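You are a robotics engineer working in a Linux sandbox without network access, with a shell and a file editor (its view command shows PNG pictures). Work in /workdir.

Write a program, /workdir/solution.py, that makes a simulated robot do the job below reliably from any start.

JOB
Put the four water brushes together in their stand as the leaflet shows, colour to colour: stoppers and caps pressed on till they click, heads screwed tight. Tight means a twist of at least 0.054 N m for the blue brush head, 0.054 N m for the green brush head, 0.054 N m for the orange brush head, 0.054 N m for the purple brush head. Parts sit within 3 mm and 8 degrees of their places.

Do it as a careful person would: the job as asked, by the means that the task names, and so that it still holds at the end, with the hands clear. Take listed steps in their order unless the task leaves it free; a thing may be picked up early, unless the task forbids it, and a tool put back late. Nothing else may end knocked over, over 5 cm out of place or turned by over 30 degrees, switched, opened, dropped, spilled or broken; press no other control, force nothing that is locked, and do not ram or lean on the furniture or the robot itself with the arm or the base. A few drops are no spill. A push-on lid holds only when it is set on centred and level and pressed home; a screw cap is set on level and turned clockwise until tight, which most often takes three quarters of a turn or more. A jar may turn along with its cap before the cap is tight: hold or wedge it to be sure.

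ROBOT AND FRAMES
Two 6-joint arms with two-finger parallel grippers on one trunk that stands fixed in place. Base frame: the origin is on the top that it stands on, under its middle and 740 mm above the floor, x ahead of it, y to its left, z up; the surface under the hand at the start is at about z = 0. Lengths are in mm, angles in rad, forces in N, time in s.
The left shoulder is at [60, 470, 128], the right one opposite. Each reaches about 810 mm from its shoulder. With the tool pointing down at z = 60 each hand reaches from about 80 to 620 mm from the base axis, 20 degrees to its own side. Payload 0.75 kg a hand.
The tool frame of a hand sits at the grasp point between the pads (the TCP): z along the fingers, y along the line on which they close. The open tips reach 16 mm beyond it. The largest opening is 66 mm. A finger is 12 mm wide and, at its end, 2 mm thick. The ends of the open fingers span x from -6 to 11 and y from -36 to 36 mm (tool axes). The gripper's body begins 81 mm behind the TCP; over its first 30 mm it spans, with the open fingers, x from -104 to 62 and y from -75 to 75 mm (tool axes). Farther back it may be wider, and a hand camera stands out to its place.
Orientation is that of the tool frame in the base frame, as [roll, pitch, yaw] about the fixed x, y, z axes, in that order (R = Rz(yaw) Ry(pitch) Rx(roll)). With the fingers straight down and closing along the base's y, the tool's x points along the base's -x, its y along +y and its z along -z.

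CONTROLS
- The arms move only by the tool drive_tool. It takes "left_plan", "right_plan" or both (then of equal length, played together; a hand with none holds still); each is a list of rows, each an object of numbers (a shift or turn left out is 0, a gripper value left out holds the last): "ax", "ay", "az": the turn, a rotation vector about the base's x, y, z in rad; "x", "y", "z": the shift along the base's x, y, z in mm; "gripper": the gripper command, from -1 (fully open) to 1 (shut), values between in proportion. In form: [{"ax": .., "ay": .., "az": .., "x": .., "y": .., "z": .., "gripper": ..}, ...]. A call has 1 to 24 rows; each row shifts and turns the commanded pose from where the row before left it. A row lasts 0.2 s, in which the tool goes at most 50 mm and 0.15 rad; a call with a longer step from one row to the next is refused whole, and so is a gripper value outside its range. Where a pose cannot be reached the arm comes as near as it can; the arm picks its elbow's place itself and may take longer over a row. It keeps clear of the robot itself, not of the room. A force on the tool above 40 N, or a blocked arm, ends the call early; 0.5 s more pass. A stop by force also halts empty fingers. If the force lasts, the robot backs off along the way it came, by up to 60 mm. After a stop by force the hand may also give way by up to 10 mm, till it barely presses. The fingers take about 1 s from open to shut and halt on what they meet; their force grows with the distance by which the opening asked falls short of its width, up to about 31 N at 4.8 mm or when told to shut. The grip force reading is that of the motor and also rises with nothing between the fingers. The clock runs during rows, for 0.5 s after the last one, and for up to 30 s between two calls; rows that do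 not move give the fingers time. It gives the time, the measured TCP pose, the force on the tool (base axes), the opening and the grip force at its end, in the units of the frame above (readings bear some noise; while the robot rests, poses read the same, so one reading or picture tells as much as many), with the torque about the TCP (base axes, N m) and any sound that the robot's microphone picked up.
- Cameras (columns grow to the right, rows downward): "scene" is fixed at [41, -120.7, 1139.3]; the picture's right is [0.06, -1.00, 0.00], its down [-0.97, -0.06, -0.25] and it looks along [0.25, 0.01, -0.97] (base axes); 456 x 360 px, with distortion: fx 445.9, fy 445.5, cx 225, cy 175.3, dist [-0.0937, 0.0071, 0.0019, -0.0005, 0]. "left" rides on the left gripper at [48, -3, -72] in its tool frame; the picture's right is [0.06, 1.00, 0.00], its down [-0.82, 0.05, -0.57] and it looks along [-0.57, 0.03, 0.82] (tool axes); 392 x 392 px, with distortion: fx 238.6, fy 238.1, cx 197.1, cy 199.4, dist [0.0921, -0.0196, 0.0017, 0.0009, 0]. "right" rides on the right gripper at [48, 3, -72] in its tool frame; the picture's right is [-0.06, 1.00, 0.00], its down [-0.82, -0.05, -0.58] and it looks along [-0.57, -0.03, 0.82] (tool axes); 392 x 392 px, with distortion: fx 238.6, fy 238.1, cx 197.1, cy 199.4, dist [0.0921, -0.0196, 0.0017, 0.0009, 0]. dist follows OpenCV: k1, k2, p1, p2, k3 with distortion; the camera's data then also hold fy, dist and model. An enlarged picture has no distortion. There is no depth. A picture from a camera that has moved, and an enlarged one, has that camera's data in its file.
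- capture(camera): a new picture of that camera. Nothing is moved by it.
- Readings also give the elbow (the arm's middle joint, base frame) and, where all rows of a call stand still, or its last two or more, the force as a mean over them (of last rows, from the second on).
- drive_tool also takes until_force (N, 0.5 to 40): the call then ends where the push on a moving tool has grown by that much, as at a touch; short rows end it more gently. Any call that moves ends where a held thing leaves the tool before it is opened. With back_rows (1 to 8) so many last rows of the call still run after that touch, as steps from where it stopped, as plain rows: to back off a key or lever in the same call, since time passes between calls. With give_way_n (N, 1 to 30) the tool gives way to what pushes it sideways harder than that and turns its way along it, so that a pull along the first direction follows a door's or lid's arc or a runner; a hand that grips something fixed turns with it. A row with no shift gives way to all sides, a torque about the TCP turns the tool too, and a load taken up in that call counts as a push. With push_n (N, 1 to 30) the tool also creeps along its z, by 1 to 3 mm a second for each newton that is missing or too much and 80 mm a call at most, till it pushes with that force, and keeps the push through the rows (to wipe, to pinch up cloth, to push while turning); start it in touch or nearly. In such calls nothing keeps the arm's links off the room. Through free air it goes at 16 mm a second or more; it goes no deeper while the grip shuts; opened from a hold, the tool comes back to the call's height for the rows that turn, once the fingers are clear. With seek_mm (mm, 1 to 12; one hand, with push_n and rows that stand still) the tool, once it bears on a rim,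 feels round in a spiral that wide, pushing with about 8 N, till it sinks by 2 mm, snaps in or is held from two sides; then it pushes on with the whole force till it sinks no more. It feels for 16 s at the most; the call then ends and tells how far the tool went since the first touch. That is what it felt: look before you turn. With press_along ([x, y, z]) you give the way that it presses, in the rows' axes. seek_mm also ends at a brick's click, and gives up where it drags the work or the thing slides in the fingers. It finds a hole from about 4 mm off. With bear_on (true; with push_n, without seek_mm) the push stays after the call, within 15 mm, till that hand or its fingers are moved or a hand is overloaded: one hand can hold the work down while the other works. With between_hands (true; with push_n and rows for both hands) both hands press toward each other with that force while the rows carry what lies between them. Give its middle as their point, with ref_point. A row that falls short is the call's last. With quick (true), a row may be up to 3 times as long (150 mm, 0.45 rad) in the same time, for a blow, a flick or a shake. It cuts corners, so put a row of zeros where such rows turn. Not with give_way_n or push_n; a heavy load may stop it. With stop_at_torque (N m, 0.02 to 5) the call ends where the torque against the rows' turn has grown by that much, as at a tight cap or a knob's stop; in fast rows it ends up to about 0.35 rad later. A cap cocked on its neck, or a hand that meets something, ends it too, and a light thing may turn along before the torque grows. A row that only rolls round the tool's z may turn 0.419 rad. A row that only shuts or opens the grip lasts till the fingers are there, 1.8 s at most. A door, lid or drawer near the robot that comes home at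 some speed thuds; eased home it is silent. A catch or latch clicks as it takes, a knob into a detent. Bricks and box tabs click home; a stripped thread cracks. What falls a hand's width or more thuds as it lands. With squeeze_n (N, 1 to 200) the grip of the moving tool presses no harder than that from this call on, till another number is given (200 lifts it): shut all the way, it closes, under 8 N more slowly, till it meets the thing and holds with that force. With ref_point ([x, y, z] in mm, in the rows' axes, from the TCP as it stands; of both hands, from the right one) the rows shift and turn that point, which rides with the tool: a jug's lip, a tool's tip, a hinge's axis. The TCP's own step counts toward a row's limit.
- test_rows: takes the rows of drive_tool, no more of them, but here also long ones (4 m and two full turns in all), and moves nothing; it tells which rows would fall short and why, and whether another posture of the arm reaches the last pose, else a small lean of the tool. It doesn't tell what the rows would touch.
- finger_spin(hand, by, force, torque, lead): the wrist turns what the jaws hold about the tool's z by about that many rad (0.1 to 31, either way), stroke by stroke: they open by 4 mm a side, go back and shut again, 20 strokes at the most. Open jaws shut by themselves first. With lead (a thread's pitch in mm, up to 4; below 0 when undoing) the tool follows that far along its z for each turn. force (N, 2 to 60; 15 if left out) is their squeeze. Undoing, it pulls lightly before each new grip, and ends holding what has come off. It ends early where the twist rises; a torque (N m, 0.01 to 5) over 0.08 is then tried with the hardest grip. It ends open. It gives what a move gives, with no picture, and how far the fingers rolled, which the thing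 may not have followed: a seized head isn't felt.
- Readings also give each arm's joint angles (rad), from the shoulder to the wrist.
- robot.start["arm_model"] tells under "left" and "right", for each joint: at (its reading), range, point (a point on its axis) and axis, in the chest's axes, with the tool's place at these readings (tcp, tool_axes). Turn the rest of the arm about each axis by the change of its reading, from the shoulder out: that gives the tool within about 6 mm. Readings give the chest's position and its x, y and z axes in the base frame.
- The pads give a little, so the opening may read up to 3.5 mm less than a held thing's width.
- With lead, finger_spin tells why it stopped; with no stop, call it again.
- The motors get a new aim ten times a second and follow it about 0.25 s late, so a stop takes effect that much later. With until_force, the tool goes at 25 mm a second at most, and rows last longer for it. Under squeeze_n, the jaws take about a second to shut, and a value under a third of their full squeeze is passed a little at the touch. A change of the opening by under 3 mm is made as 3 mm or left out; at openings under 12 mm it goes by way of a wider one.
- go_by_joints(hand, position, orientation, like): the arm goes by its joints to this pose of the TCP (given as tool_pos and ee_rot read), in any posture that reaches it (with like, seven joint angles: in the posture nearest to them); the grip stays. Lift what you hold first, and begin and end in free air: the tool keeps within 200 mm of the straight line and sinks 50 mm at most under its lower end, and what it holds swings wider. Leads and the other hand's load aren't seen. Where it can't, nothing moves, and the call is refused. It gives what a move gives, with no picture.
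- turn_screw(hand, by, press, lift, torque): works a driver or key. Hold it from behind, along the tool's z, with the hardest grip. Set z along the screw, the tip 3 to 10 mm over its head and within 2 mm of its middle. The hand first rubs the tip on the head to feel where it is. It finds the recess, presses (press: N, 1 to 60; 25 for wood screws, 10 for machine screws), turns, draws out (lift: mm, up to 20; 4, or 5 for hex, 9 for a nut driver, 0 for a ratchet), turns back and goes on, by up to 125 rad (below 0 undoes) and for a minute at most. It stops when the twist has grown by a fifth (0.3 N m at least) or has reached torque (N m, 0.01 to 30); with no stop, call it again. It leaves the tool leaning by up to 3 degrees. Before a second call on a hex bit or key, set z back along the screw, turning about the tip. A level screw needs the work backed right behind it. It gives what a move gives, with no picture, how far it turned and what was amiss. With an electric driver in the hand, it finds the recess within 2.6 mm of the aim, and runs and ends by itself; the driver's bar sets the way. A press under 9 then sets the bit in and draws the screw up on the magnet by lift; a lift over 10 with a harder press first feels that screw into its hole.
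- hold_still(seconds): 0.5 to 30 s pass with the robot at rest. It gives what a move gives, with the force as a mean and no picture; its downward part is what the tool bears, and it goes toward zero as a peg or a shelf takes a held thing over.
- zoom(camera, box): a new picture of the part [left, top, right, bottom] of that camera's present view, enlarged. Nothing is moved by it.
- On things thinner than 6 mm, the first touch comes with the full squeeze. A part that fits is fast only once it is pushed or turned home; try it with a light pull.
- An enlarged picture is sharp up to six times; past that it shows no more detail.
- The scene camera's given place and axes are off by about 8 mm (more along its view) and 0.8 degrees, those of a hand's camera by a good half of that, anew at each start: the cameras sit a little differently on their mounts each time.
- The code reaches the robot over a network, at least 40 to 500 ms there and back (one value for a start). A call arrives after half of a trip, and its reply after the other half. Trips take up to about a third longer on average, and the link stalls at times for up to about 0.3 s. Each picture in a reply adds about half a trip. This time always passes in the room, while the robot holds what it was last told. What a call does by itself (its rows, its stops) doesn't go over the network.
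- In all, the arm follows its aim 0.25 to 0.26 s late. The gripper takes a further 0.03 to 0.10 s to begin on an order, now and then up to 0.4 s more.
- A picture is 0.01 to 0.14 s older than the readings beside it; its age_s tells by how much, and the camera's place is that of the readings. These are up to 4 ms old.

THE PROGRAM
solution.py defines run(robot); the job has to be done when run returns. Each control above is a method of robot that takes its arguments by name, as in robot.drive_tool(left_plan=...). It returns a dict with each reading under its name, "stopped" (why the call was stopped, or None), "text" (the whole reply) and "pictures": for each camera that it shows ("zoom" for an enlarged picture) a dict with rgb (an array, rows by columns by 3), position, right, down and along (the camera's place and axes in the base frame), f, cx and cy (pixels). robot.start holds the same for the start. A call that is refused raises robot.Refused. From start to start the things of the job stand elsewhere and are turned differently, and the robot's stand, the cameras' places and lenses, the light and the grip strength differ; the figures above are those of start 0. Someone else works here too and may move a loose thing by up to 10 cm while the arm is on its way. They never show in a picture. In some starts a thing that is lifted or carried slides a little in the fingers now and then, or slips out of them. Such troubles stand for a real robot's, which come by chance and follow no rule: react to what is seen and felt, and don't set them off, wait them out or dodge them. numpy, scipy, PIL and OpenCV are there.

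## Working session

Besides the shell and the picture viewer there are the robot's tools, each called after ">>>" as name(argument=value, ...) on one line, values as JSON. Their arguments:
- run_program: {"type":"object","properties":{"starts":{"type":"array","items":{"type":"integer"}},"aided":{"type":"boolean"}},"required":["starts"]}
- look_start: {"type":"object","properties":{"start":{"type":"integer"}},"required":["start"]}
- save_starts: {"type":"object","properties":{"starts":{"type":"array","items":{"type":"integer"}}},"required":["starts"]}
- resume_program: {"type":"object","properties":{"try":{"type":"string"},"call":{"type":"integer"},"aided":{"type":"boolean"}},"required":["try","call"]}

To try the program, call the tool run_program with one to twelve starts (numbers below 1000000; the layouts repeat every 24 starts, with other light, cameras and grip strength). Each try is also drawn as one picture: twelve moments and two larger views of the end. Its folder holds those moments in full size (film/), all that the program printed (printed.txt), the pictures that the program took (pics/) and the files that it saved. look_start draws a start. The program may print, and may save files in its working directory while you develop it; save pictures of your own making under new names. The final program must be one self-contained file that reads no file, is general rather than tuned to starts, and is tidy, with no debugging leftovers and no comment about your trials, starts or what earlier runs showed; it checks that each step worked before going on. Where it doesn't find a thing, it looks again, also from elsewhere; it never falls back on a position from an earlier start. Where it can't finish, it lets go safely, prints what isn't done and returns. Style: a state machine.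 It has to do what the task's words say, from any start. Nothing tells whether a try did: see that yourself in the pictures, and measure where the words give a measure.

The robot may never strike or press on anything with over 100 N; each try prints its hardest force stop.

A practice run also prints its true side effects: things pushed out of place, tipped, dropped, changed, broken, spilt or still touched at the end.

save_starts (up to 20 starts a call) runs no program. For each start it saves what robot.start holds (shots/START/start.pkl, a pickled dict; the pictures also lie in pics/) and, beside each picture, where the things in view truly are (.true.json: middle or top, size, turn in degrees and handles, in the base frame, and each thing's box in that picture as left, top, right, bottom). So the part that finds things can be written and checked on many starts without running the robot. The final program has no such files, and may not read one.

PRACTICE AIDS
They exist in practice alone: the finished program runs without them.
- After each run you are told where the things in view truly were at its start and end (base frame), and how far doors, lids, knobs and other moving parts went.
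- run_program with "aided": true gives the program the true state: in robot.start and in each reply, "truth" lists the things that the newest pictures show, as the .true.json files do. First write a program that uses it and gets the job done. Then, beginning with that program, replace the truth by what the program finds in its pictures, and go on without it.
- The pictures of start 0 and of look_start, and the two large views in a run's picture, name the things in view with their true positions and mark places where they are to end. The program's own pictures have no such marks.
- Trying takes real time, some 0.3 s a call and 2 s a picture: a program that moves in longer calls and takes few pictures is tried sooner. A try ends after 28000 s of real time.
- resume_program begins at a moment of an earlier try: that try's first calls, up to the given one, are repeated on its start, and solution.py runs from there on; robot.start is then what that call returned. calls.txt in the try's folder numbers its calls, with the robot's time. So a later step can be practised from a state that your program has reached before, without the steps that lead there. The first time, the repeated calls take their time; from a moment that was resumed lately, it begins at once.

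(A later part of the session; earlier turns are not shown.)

View /workdir/runs/022_start0/film.png

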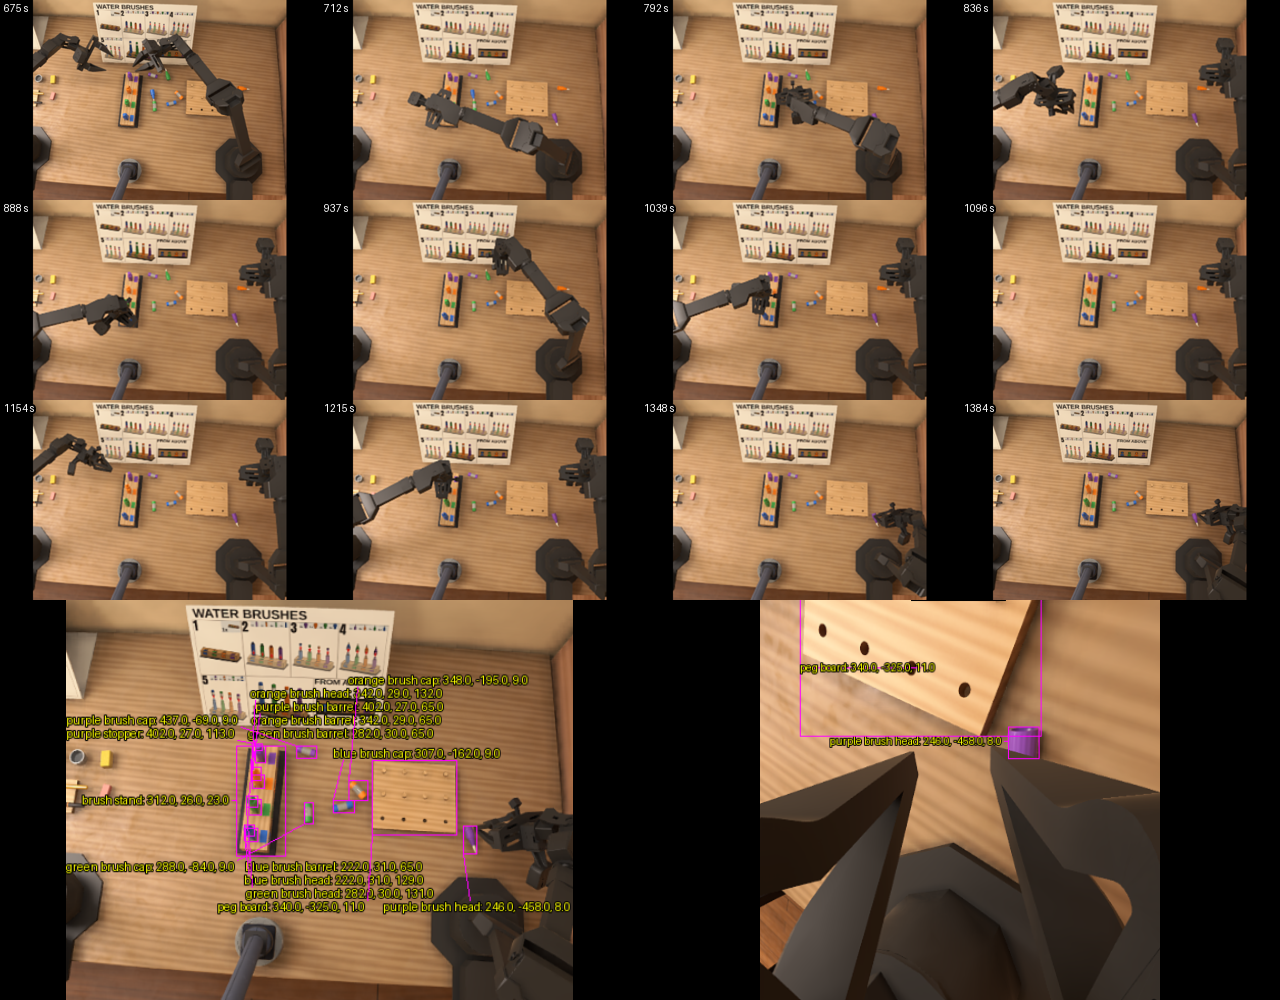

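```bash
cd /workdir && ls dev dev/src && wc -l dev/src/*.py
```

```text
dev:
__pycache__
ba1.py
ba2.py
ba3.py
build.py
cal2.pkl
cal2.py
col1.py
col2.py
ed.py
fit1.py
fr1.py
fr2.py
fr3.py
furn.pkl
kin.py
kreg.py
lg.sh
lib.py
m_fric.py
m_geo.py
m_res.py
m_stop.py
m_survey.py
m_t.py
m_x.py
off.py
pl1.py
pl2.py
rect1.py
rect2.py
rs.sh
sh.py
src
sv0.py
sv1.py
t1.py
t2.py
truth24.pkl
vis0.py

dev/src:
a_geometry.py
b_vision.py
c_stand.py
d2_furniture.py
d_parts.py
e_world.py
f_arm.py
g_plans.py
h_eyes.py
y_debug.py
z_job.py
   195 dev/src/a_geometry.py
   218 dev/src/b_vision.py
   100 dev/src/c_stand.py
    81 dev/src/d2_furniture.py
   226 dev/src/d_parts.py
   182 dev/src/e_world.py
   360 dev/src/f_arm.py
   217 dev/src/g_plans.py
   275 dev/src/h_eyes.py
    61 dev/src/y_debug.py
   301 dev/src/z_job.py
  2216 total
```

```bash
cd /workdir && cat dev/src/z_job.py
```

```text
# ---------------------------------------------------------------- the state machine

State = enum.Enum("State", "CALIBRATE SURVEY CHOOSE FIND INSPECT TAKE LAY_ASIDE LINE_UP INSERT PRESS RELEASE "
                           "CHECK PUSH_HOME SCREW RECOVER FINISH DONE")


class Job:
    """Each state is the method of the same name; it returns the next state or raises Trouble."""
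    MOST_FAILURES = 8
    STAGES = {"barrel": (21.0, DROP), "stopper": (2.0,), "head": (12.0, 3.5), "cap": (14.0, 2.0)}

    def __init__(self, robot):
        self.robot = robot
        self.world = world = World()
        left, right = world.arms = [Arm(robot, side, world) for side in ("left", "right")]
        left.other, right.other = right, left
        self.eyes, self.planner = Eyes(world), Planner(world)
        self.part = self.arm = self.plan = self.seat = self.last_seen = None
        self.views = []
        self.setbacks = 0

    def run(self, state=State.CALIBRATE):
        while state is not State.DONE:
            DBG.state(self, state)  #DBG
            try:
                state = getattr(self, state.name.lower())()
            except (Trouble, self.robot.Refused) as trouble:
                DBG.say("TROUBLE:", trouble)  #DBG
                state = State.DONE if state is State.FINISH else State.RECOVER

    def calibrate(self):
        for arm in self.world.arms:
            arm.park()
        for arm in self.world.arms:
            self.eyes.calibrate(arm)
        return State.SURVEY

    def survey(self):
        world = self.world
        views = self.eyes.survey()
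        leaflet = world.leaflet_shape.find(views)
        world.leaflet = leaflet and leaflet.pose
        board = world.board_shape.find([world.table_view(view) for view in views])
        world.board = board and board.pose
        world.floor = 0.0
        self.eyes.note(views)
        return State.CHOOSE

    def choose(self):
        """Takes the parts kind by kind, as the leaflet does; one that gave trouble waits for the others."""
        world = self.world
        ready = [part for part in world.parts.values() if not part.done and part.failures < self.MOST_FAILURES
                 and all(lower.done for lower in world.below(part))]
        if not ready:
            return State.FINISH
        self.part = part = min(ready, key=lambda part: (KINDS.index(part.kind), not part.placed, part.failures // 2))
        if part.placed:
            return State.CHECK
        return State.FIND if part.pose is None else State.INSPECT

    def find(self):
        self.eyes.search(self.part, self.part.last_seen)
        return State.INSPECT

    def inspect(self):
        part = self.part
        part.last_seen = part.centre()
        self.views = self.eyes.inspect(part)
        self.plan = self.planner.direct(part, part.pose)
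        if self.plan is None or self.plan.total > 4.5:
            self.plan = self.planner.indirect(part) or self.plan
        if self.plan is None:
            raise Trouble(f"no grasp fits the {part.name}")
        p = self.plan; DBG.say("plan", p.arm.side, p.hold.side, np.degrees(p.hold.tilt), p.hold.height, p.opening, p.cost, getattr(p, "total", None), p.grip(p.hold.height * Z), p.posture)  #DBG
        return State.TAKE

    def take(self):
        part, plan = self.part, self.plan
        self.arm = arm = plan.arm
        part.pose = plan.pose
        arm.set_opening(plan.opening)
        arm.visit([plan.above])
        pose, self.views = self.eyes.aim_at(arm, part, self.views), []
        goal, pads = pose * plan.grip.inverse(), plan.grip(plan.hold.height * Z)
        arm.settle(goal.shifted((2 * part.radius + 5) * Z), pads, 1.2, 3.0, 3)
        arm.glide(goal, 30)
        arm.settle(goal, pads, 1.5, 1.2, 2)
        arm.shut(200)
        DBG.say("shut", arm.opening, arm.reply[arm.side + "_finger_force"], goal(pads) - arm.tool()(pads), arm.force)  #DBG
        grip = arm.tool().inverse() * pose
        lift = arm.tool().shifted(HOVER * Z)
        if abs(arm.opening + 1.5 - 2 * part.radius) > 3:
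            arm.set_opening(plan.opening)
            arm.glide(lift)
            raise Trouble(f"the fingers missed the {part.name}")
        part.grip = plan.grip.shifted((grip(plan.hold.height * Z) - pads) * [1, 0, 1])
        part.pose, part.holder, arm.load = None, arm, part
        arm.relax()
        arm.glide(lift, 60)
        self.check_hold()
        return State.LINE_UP if self.planner.settings(arm, part, part.grip) else State.LAY_ASIDE

    def check_hold(self):
        arm, part = self.arm, self.part
        if arm.opening < 2 * part.radius - 5:
            part.last_seen = arm.tool().p
            part.holder = arm.load = None
            raise Trouble(f"the {part.name} slipped out")

    def lay_aside(self):
        """Lays the held part where, and as, a good grasp can reach it."""
        arm, part = self.arm, self.part
        laying = self.planner.aside(arm, part, part.grip, part.last_seen, {})
        if laying is None:
            raise Trouble(f"no place to lay the {part.name}")
        pose, _, above = laying
        arm.visit([above])
        self.check_hold()
        goal = pose * part.grip.inverse()
        arm.glide(goal, 30, free=False)
        arm.relax()
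        arm.set_opening(2 * part.radius + 8)
        part.pose, part.holder, arm.load = part.lying(part.centre(pose) * [1, 1, 0] + part.radius * Z, np.arctan2(*pose.axis[1::-1])), None, None
        arm.glide(goal.shifted(HOVER * Z), 60)
        return State.INSPECT

    def aim(self, height):
        """The tool's pose that puts the held part so high above its seat."""
        now = self.part.where()
        if self.part.kind == "barrel":
            R = max((spun(self.seat, a).R for a in (0, np.pi)), key=lambda R: R[:, 0] @ now.R[:, 0])
        else:
            R = frame_along(self.seat.axis, now.R[:, 0])
        return Pose(R, self.seat(height * Z)) * self.part.grip.inverse()

    def line_up(self):
        """Brings the held part over its seat, by what both cameras see of the two."""
        arm, part, eyes = self.arm, self.part, self.eyes
        self.seat = self.world.seat(part)
        if norm(self.seat.local(part.where().p)[:2]) > 15:
            arm.visit(above for _, _, above in self.planner.settings(arm, part, part.grip))
            self.check_hold()
            eyes.watch(arm.other, part, self.seat.p - (arm.tool() * arm.camera_mount()).p)
        height = ENTRY[part.kind] + 12
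        arm.glide(self.aim(height))
        for k in range(5):
            views = eyes.side_views(part, (arm, arm.other))
            eyes.measure_grip(part, views, k == 0)
            self.seat = eyes.measure_place(part, views)
            height = ENTRY[part.kind] + 4
            goal = self.aim(height)
            miss = goal(part.grip.p) - arm.tool()(part.grip.p)
            slant = angle_between(part.where().axis, self.seat.axis)
            DBG.say("miss", miss, np.degrees(slant))  #DBG
            if norm(miss[:2]) > 3 or slant > rad(3):
                arm.glide(self.aim(height + 6))
                continue
            arm.settle(goal, part.grip.p, 0.5, 2.0)
            DBG.say("settled", goal(part.grip.p) - arm.tool()(part.grip.p), DBG.miss[-1][0])  #DBG
            return State.INSERT
        raise Trouble(f"the {part.name} does not line up")

    def insert(self):
        arm, part = self.arm, self.part
        for height in self.STAGES[part.kind]:
            arm.glide(self.aim(height), 20, free=False)
            DBG.say("stage", height, self.seat.local(part.where().p), arm.force, arm.sounds, arm.opening)  #DBG
            self.check_hold()
            if self.seat.local(part.where().p)[2] > height + 5:
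                arm.relax()
                arm.glide(self.aim(ENTRY[part.kind] + 12))
                raise Trouble(f"the {part.name} is caught on a rim")
        if part.kind in ("stopper", "cap"):
            return State.PRESS
        arm.relax()
        return State.RELEASE

    def bear_down(self, goal, point):
        """Presses harder and harder on the part until it snaps home."""
        arm, part = self.arm, self.part
        arm.sounds = ""
        for force in (12, 20, 28, 36, 44, 52, 60, 68):
            reply = arm.push(goal, point, -force * self.seat.axis)
            sunk = self.seat.local(arm.tool().p) - self.seat.local(goal.p)
            DBG.say("press", force, sunk, arm.force, arm.sounds, arm.opening)  #DBG
            part.fastened = "snap" in arm.sounds or "click" in arm.sounds
            if part.fastened or reply["stopped"] or norm(arm.force) > 32 or norm(sunk) > 7:
                break
        arm.relax()

    def press(self):
        self.bear_down(self.aim(0), self.seat.p)
        return State.RELEASE

    def release(self):
        arm, part = self.arm, self.part
        arm.set_opening(2 * part.radius + 9)
        part.pose, part.placed, part.holder, arm.load = self.seat, True, None, None
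        tool = arm.tool()
        arm.glide(tool.shifted(-32 * tool.axis + 6 * Z), 50)
        self.views = self.eyes.side_views(part, (arm, arm.other))
        return State.CHECK

    def check(self):
        """Measures how a set part sits, and decides what it still needs."""
        part, world, eyes = self.part, self.world, self.eyes
        views, self.views = self.views or eyes.two_sides(part), []
        if part.kind != "barrel":
            eyes.measure_place(part, views)
        self.seat, pose = world.seat(part), eyes.measure_seating(part, views)
        if pose is None:
            part.last_seen, part.pose, part.placed = self.seat.p, None, False
            raise Trouble(f"the {part.name} is not in its place")
        part.pose = pose
        world.stand_shape.filled.add(part.colour)
        DBG.say("truth", DBG.versus(part, pose))  #DBG
        height = self.seat.local(pose.p)[2]
        if part.kind == "barrel" or (part.fastened and height < 1.5):
            part.done = True
            return State.CHOOSE
        return State.SCREW if part.kind == "head" else State.PUSH_HOME

    def push_home(self):
        """Presses a stopper or a cap from above with the tips of the shut fingers."""
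        part, tips = self.part, np.array([PAD_MIDDLE, 0, 16.0])
        ways = self.planner.from_above(part, (part.length, tips), 30, (0, 8, 16, 24))
        if not ways:
            raise Trouble(f"the {part.name} is out of reach")
        self.arm, q, above = ways[0]
        arm, goal = self.arm, self.arm.chain.forward(q)
        arm.set_opening(0)
        arm.visit([above])
        arm.settle(goal.shifted(5 * Z), tips, 0.7, 2.0)
        arm.glide(goal, 20, free=False)
        self.bear_down(goal, goal(tips))
        arm.glide(arm.chain.forward(above))
        part.failures += 1
        return State.CHECK if part.fastened else State.CHOOSE

    def screw(self):
        """Turns a head on from above, stroke by stroke, until the twist has stopped the hand twice running."""
        part = self.part
        for arm, q, above in self.planner.from_above(part, (23 - self.seat.local(part.pose.p)[2], 0 * Z), 62, (0, 2, 4, 6)):
            first, last = self.planner.sweep(arm, q, part)
            if last - first > 1.5:
                break
        else:
            raise Trouble(f"the {part.name} cannot be turned")
        self.arm, way = arm, arm.chain.sign[5]
        q[5] = above[5] = way * first
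        goal = arm.chain.forward(q)
        DBG.say("sweep", arm.side, first, last, q)  #DBG
        arm.set_opening(28)
        arm.visit([above])
        arm.settle(goal.shifted(38 * Z), 0 * Z, 1.0, 3.0, 3)
        arm.glide(goal, 30)
        turned, stops = 0.0, 0
        while stops < 2 and turned < 32:
            arm.settle(goal, 0 * Z, 0.7, 1.5, 4)
            arm.shut(200)
            if abs(arm.opening + 1.5 - 2 * part.radius) > 2.5:
                raise Trouble(f"the fingers missed the {part.name}")
            angle, stopped = arm.twist(min(last - first, 1.2) if stops else last - first, 0.22, stop_at_torque=0.12)
            DBG.say("twist", angle, stopped, arm.reply[arm.side + "_moment"], arm.opening, self.seat.local(arm.tool().p))  #DBG
            turned += angle
            stops = stops + 1 if stopped and "torque" in stopped else 0
            arm.set_opening(28)
            if arm.twist(first - way * arm.command[5], 0.4)[1]:
                raise Trouble("the hand met something as it turned back")
        arm.glide(arm.chain.forward(above), 50)
        part.fastened = stops == 2
        part.failures += 1
        return State.CHECK

    def recover(self):
        self.setbacks += 1
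        self.views = []
        if self.part is None or self.setbacks > 60:
            return State.FINISH
        self.part.failures += 1
        if self.part.holder:
            try:
                self.check_hold()
            except Trouble:
                return State.CHOOSE
            return State.LINE_UP if self.part.failures % 3 else State.LAY_ASIDE
        return State.CHOOSE

    def finish(self):
        for arm in self.world.arms:
            arm.park()
        left = [part.name for part in self.world.parts.values() if not part.done]
        print("Not done: " + ", ".join(left) if left else "All four brushes are put together.")
        return State.DONE


def run(robot):
    DBG.launch(robot); return  #DBG
    Job(robot).run()
```

```bash
cd /workdir && cat dev/src/a_geometry.py dev/src/b_vision.py
```

```text
"""Puts four water brushes together in their stand.

Both arms first calibrate themselves on the stand and survey the table. Then each part is
picked up, turned upright, lined up by the hand camera, seated and checked, in the order of
the leaflet: barrels, stoppers, heads, caps. Lengths are in mm, angles in rad.
"""
import copy
import enum
import itertools
import numpy as np
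import cv2
from scipy.optimize import least_squares
from scipy.spatial.transform import Rotation
import os, pickle, time  #DBG

# ---------------------------------------------------------------- geometry

X, Y, Z = np.eye(3)
rad = np.radians
norm = np.linalg.norm


def unit(v):
    return v / (norm(v, axis=-1, keepdims=True) + 1e-12)


def rot_x(a):
    c, s = np.cos(a), np.sin(a)
    return np.array([[1, 0, 0], [0, c, -s], [0, s, c]])


def rot_y(a):
    c, s = np.cos(a), np.sin(a)
    return np.array([[c, 0, s], [0, 1, 0], [-s, 0, c]])


def rot_z(a):
    c, s = np.cos(a), np.sin(a)
    return np.array([[c, -s, 0], [s, c, 0], [0, 0, 1]])


def turn(v):
    return cv2.Rodrigues(np.array(v, float))[0]


def turn_of(R):
    return Rotation.from_matrix(R).as_rotvec()


def wrap(a):
    return (a + np.pi) % (2 * np.pi) - np.pi


def angle_between(a, b):
    return float(np.arccos(np.clip(unit(a) @ unit(b), -1, 1)))


def frame_along(z, x_hint):
    """Axes with the given z, and x as near as may be to the hint."""
    z = unit(np.asarray(z, float))
    y = np.cross(z, x_hint)
    y = unit(y if norm(y) > 1e-6 else np.cross(z, np.roll(x_hint, 1)))
    return np.column_stack([np.cross(y, z), y, z])


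class Pose:
    """A rigid placement: axes R and origin p."""

    def __init__(self, R=None, p=(0, 0, 0)):
        self.R = np.eye(3) if R is None else R
        self.p = np.array(p, float)

    def __mul__(self, other):
        return Pose(self.R @ other.R, self.p + self.R @ other.p)

    def __call__(self, points):
        return np.asarray(points, float) @ self.R.T + self.p

    def inverse(self):
        return Pose(self.R.T, -self.p @ self.R)

    def local(self, points):
        return (np.asarray(points, float) - self.p) @ self.R

    def shifted(self, shift):
        return Pose(self.R, self.p + shift)

    def nudged(self, step):
        """The pose after a shift (step[:3]) and a turn (step[3:]) in its own axes."""
        return Pose(self.R @ turn(step[3:]), self.p + self.R @ step[:3])

    def step_to(self, other):
        return np.r_[self.local(other.p), turn_of(self.R.T @ other.R)]

    @property
    def axis(self):
        return self.R[:, 2]


def flat_pose(x, y, yaw):
    return Pose(rot_z(yaw), (x, y, 0))


def yaw_of(pose):
    return float(np.arctan2(pose.R[1, 0], pose.R[0, 0]))


def pointing(azimuth, dip, roll=0.0):
    """Tool axes that point along an azimuth, dipped below level; at roll 0 the camera is below."""
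    return rot_z(azimuth) @ rot_y(dip) @ rot_x(roll) @ rot_y(np.pi / 2)


class Chain:
    """Kinematics of one six-joint arm."""
    UPPER = np.array([59.55, 0, 300.0])
    FORE = 300.0
    HAND = 199.75
    TOOL = rot_y(np.pi / 2)
    MASS = (0.9, 0.75, 0.9)

    def __init__(self, model, chest):
        keep = [0, 1, 3, 4, 5, 6]
        self.low, self.high = np.array(model["range"], float)[keep].T
        self.shoulder = np.array(model["point"][1], float) + [0, 0, round(chest[2])]
        mirror = np.sign(model["axis"][0][2])
        self.sign = np.array([mirror, 1, 1, mirror, 1, mirror])

    def links(self, q):
        """The tool's pose, a point on each joint's axis, and the axes."""
        q = q * self.sign
        waist = rot_z(q[0])
        upper = waist @ rot_y(q[1])
        fore = upper @ rot_y(q[2] - np.pi / 2)
        rolled = fore @ rot_x(q[3])
        hand = rolled @ rot_y(q[4]) @ rot_x(q[5])
        elbow = self.shoulder + upper @ self.UPPER
        wrist = elbow + fore[:, 0] * self.FORE
        points = np.array([self.shoulder, self.shoulder, elbow, wrist, wrist, wrist])
        axes = np.array([Z, waist[:, 1], waist[:, 1], fore[:, 0], rolled[:, 1], hand[:, 0]])
        return Pose(hand @ self.TOOL, wrist + hand[:, 0] * self.HAND), points, axes * self.sign[:, None]

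    def forward(self, q):
        return self.links(q)[0]

    def jacobian(self, q):
        tool, points, axes = self.links(q)
        return np.vstack([np.cross(axes, tool.p - points).T, axes.T])

    def weight_torque(self, q):
        """What the arm's own weight puts on each joint, in N m."""
        tool, points, axes = self.links(q)
        shoulder, elbow, wrist = points[1:4]
        centres = (shoulder + 0.75 * (elbow - shoulder), (elbow + wrist) / 2, wrist + 85 * tool.axis)
        torque = np.zeros(6)
        for mass, centre, n in zip(self.MASS, centres, (2, 3, 6)):
            arm = centre - points[:n]
            torque[:n] += 0.00981 * mass * (axes[:n, 1] * arm[:, 0] - axes[:n, 0] * arm[:, 1])
        return torque

    def inverse(self, tool):
        """Both wrist solutions, or none where the pose is out of reach."""
        w = tool.p - tool.axis * self.HAND - self.shoulder
        out, reach, upper = np.hypot(w[0], w[1]), norm(w), norm(self.UPPER)
        if not 60 < reach < upper + self.FORE - 0.01:
            return []
        waist = np.arctan2(w[1], w[0])
        rise = np.arctan2(w[2], out) + np.arccos((upper ** 2 + reach ** 2 - self.FORE ** 2) / (2 * upper * reach))
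        lean = np.arctan2(self.UPPER[2], self.UPPER[0]) - rise
        dip = np.arctan2(upper * np.sin(rise) - w[2], out - upper * np.cos(rise))
        M = (rot_z(waist) @ rot_y(dip)).T @ tool.R @ self.TOOL.T
        bend = np.arccos(np.clip(M[0, 0], -1, 1))
        return [self.sign * [waist, lean, dip - lean + np.pi / 2, np.arctan2(s * M[1, 0], -s * M[2, 0]),
                             s * bend, np.arctan2(s * M[0, 1], s * M[0, 2])] for s in (1, -1)]

    def room(self, q):
        """How far the joints are from their nearest end."""
        return float(min((q - self.low).min(), (self.high - q).min()))

    def postures(self, tool, margin=0.1):
        return [q for q in self.inverse(tool) if self.room(q) > margin and q[2] > 0.42]

    def nearest(self, tool, near):
        found = [near + wrap(q - near) for q in self.inverse(tool)]
        return min(found, key=lambda q: np.abs(q - near).sum()) if found else None

    def blend(self, tool, q_read, trust):
        """Joint angles that agree best with a pose reading and with angles known to within trust."""
        q = q_read.copy()
        weight = np.repeat([1 / 0.15, 1 / 0.001], 3)
        for _ in range(2):
            now = self.forward(q)
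            miss = np.r_[tool.p - now.p, turn_of(tool.R @ now.R.T)]
            A = np.vstack([self.jacobian(q) * weight[:, None], np.eye(6) / trust])
            q = q + np.linalg.lstsq(A, np.r_[miss * weight, (q_read - q) / trust], rcond=None)[0]
        return q


# ---------------------------------------------------------------- pictures

COLOURS = ("blue", "green", "orange", "purple")
DARK, LIGHT, PAPER = "dark", "light", "paper"


def likeness(rgb, colour):
    """How much pixels look like a colour: about 0 for wood and 1 for the colour itself."""
    r, g, b = (np.log(rgb[..., i] + 10.0) for i in range(3))
    if colour == "blue":
        value = np.minimum(0.35 - 1.2 * (r - g), 0.45 - 1.2 * (g - b))
    elif colour == "green":
        value = np.minimum(0.27 - 1.05 * (r - g), 0.1 + 1.5 * (g - b))
    elif colour == "purple":
        value = np.minimum(0.35 - 0.97 * (g - b), 0.1 + 1.7 * (r - g))
    elif colour == "orange":
        value = np.minimum((0.25 * rgb[..., 0] + 0.5 * rgb[..., 1] - rgb[..., 2] - 15) / 45, 5 * (r - g))
    elif colour == PAPER:
        value = np.minimum(1.3 - 3.5 * np.abs(r - g) - 1.2 * np.abs(g - b - 0.1), 1.5 * (g - 3.9))
    else:
        return r * (-0.8 if colour == DARK else 1.6)
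    return np.clip(value, -0.1, 1.2)


def finger_outline(opening):
    """Corners of the two fingers in the tool frame."""
    levels = ((16, -2, 7, 2), (0, -8, 11, 10), (-20, -17, 21, 19), (-38, -25, 31, 26), (-62, -22, 27, 27))
    return [np.array([(x, side * (opening / 2 + y), z) for z, back, front, thick in levels
                      for x in (back, front) for y in (0, thick)], float) for side in (1, -1)]


class View:
    """A picture without distortion, with the place of its camera."""

    def __init__(self, picture, camera, tool, opening):
        self.rgb = np.asarray(picture["rgb"], np.float32)
        self.f = np.array([picture["f"], picture.get("fy", picture["f"])], float)
        self.centre = np.array([picture["cx"], picture["cy"]], float)
        self.size = np.array(self.rgb.shape[1::-1])
        self.camera, self.tool = camera, tool
        self.maps = {}
        self.open = np.ones(self.rgb.shape[:2], np.float32)
        for finger in finger_outline(opening):
            self.hide(tool(finger), 1.0)

    def project(self, points):
        local = self.camera.local(points)
        return local[..., :2] / np.maximum(local[..., 2:], 1.0) * self.f + self.centre

    def rays(self, pixels):
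        flat = (np.asarray(pixels, float) - self.centre) / self.f
        return unit(np.concatenate([flat, np.ones_like(flat[..., :1])], -1)) @ self.camera.R.T

    def on_level(self, pixels, height):
        rays = self.rays(pixels)
        return self.camera.p + rays * (height - self.camera.p[2]) / np.minimum(rays[..., 2:], -1e-3)

    def scale(self, point):
        """Pixels per mm at a point."""
        return self.f[0] / max(self.camera.local(point)[2], 1.0)

    def hull(self, points):
        """The outline of a convex thing, cut off just ahead of the camera."""
        depth = self.camera.local(points)[:, 2] - 15
        front, back = points[depth > 0], points[depth <= 0]
        t = (depth[depth > 0, None] / (depth[depth > 0, None] - depth[depth <= 0]))[..., None]
        cuts = (front[:, None] * (1 - t) + back * t).reshape(-1, 3)
        return cv2.convexHull(np.clip(self.project(np.vstack([front, cuts])), -3e4, 3e4).round().astype(np.int32))

    def hide(self, corners, margin):
        """Marks what lies behind a convex thing as not seen."""
        depth = self.camera.local(corners)[:, 2]
        if depth.max() > 20:
            hull = self.hull(corners)
            cv2.fillConvexPoly(self.open, hull, 0)
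            cv2.polylines(self.open, [hull], True, 0, max(1, int(2 * margin * self.f[0] / max(depth.mean(), 60))))

    def without(self, things, margin=0.7):
        """A copy in which what lies behind the given convex things is not seen."""
        view = copy.copy(self)
        view.open = self.open.copy()
        for corners in things:
            view.hide(corners, margin)
        return view

    def sample(self, image, pixels, border=None):
        grid = np.clip(pixels, -1e3, 1e4).reshape(-1, pixels.shape[-2], 2).astype(np.float32)
        mode = cv2.BORDER_REPLICATE if border is None else cv2.BORDER_CONSTANT
        out = [cv2.remap(image, grid[i:i + 30000], None, cv2.INTER_LINEAR, borderMode=mode, borderValue=border or 0)
               for i in range(0, len(grid), 30000)]
        return np.concatenate(out).reshape(pixels.shape[:-1] + image.shape[2:])

    def sees(self, points):
        return self.sample(self.open, self.project(points), 0) > 0.99

    def map(self, colour):
        if colour not in self.maps:
            self.maps[colour] = likeness(cv2.GaussianBlur(self.rgb, (0, 0), 0.7), colour).astype(np.float32)
        return self.maps[colour]


class Edges:
    """Points on a thing's edges, in its own frame, each with the edge's direction, the way to its
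    inner side, and the colour that this side has."""

    def __init__(self, points, along, inward, colours):
        self.points, self.along, self.inward = (np.array(a, float).reshape(-1, 3) for a in (points, along, inward))
        self.colours = np.array(colours)

    @staticmethod
    def joined(many):
        return Edges(*(np.concatenate([getattr(e, name) for e in many]) for name in ("points", "along", "inward", "colours")))

    @staticmethod
    def line(a, b, inward, colour, n):
        a, b = np.array(a, float), np.array(b, float)
        return Edges(np.linspace(a, b, n + 2)[1:-1], [unit(b - a)] * n, [inward] * n, [colour] * n)

    @staticmethod
    def circle(centre, radius, colour, n, inward=None):
        out = np.array([rot_z(a) @ X for a in np.arange(n) * 2 * np.pi / n])
        return Edges(centre + radius * out, np.cross(Z, out), -out if inward is None else [inward] * n, [colour] * n)

    def only(self, keep):
        return Edges(self.points[keep], self.along[keep], self.inward[keep], self.colours[keep])

    def in_view(self, view, pose):
        """Their pixels and the outward normals in the picture."""
        pixels = view.project(pose(self.points))
        along = unit(view.project(pose(self.points + 0.05 * self.along)) - pixels)
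        normals = np.column_stack([along[:, 1], -along[:, 0]])
        inward = view.project(pose(self.points + 0.05 * self.inward)) - pixels
        return pixels, normals * np.where((inward * normals).sum(1) > 0, -1, 1)[:, None]


def find_edges(view, pixels, normals, colours, reach):
    """For each point, how far along its normal the picture shows the edge, and whether it does."""
    step, half = 0.5, 4
    n = int(np.ceil(reach / step)) + 2 * half
    offsets = np.arange(-n, n + 1) * step
    places = pixels[:, None] + normals[:, None] * offsets[None, :, None]
    profile = view.sample(view.rgb, places)
    value = np.zeros(profile.shape[:2])
    for colour in set(colours):
        value[colours == colour] = likeness(profile[colours == colour], colour)
    total = np.cumsum(value, 1)
    at = np.arange(2 * half, len(offsets) - 2 * half)
    drop = ((total[:, at - 1] - total[:, at - half - 2]) - (total[:, at + half + 1] - total[:, at])) / (half + 1)
    best = np.argmax(drop * (1 - 0.25 * (offsets[at] / reach) ** 2), 1)
    rows, k = np.arange(len(pixels)), at[best]
    window = profile[rows[:, None], k[:, None] + np.arange(-half - 1, half + 2)]
    inner, outer = window[:, :2].mean(1), window[:, -2:].mean(1)
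    contrast = inner - outer
    share = np.einsum("nkc,nc->nk", window[:, 1:-1] - outer[:, None], contrast) / ((contrast ** 2).sum(1)[:, None] + 1)
    share = np.clip(share, -0.1, 1.1)
    found = offsets[k] + step * (share.sum(1) - half - 0.5)
    seen = view.sample(view.open, (pixels + normals * found[:, None])[None], 0)[0] > 0.99
    return found, seen & (drop[rows, best] > 0.17)


class Fit:
    """A fitted pose, the share of the edge points in view that agree with it, and their number."""

    def __init__(self, pose, share=0.0, count=0, information=None):
        self.pose, self.share, self.count, self.information = pose, share, count, information


def fit_pose(shape, views, start, spread, reaches, prior=None):
    """Moves a shape till its edges lie on those in the views.

    spread: how far the pose may be from the prior (a 6 x 6 covariance or six deviations, own axes).
    reaches: how far from the shape an edge is sought, in mm, round by round.
    Each view may show all outlines a little swollen or shrunk; that is fitted along.
    """
    spread = np.asarray(spread, float)
    stiffness = np.eye(6 + len(views))
    stiffness[:6, :6] = np.linalg.inv(spread) if spread.ndim == 2 else np.diag(spread ** -2.0)
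    pose, prior, result = start, prior or start, Fit(start)
    for reach in reaches:
        rows, misses, widths, total = [], [], [], 0
        for view in views:
            edges = shape.edges(view, pose)
            if len(edges.points):
                edges = edges.only(view.sees(pose(edges.points)[None])[0])
            if len(edges.points) == 0:
                continue
            total += len(edges.points)
            scale = view.scale(pose(edges.points.mean(0)))
            pixels, normals = edges.in_view(view, pose)
            found, good = find_edges(view, pixels, normals, edges.colours, max(2.0, reach * scale))
            steps = np.diag([0.01] * 3 + [1e-4] * 3)
            slope = [((view.project(pose.nudged(s)(edges.points)) - pixels) * normals).sum(1) / s.sum() for s in steps]
            noise = 0.8 + 0.08 * scale
            swell = np.zeros((len(pixels), len(views)))
            swell[:, views.index(view)] = 0.25 + 0.05 * scale
            rows.append(np.hstack([np.array(slope).T, swell])[good] / noise)
            misses.append(found[good] / noise)
            widths.append(np.full(good.sum(), max(0.45, 0.22 * reach * scale) / noise))
        if total == 0 or sum(map(len, misses)) < 8:
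            return Fit(pose)
        J, miss, width = np.vstack(rows), np.concatenate(misses), np.concatenate(widths)
        step, pull = np.zeros(len(stiffness)), np.r_[pose.step_to(prior), np.zeros(len(views))]
        for widen in (3, 2, 1.4, 1, 1, 1):
            weight = 1 / (1 + ((miss - J @ step) / (widen * width)) ** 2) ** 1.5
            information = J.T @ (J * weight[:, None])
            step = np.linalg.solve(information + stiffness, J.T @ (weight * miss) + stiffness @ pull)
        pose = pose.nudged(step[:6])
        agree = int((np.abs(miss - J @ step) < 1.0).sum())
        result = Fit(pose, agree / total, agree, information[:6, :6])
    return result


def blobs(mask, least):
    """Pixel lists of the patches in a mask."""
    count, labels, stats, _ = cv2.connectedComponentsWithStats(mask.astype(np.uint8))
    return [np.argwhere(labels == i)[:, ::-1].astype(float) for i in range(1, count) if stats[i, 4] >= least]
```

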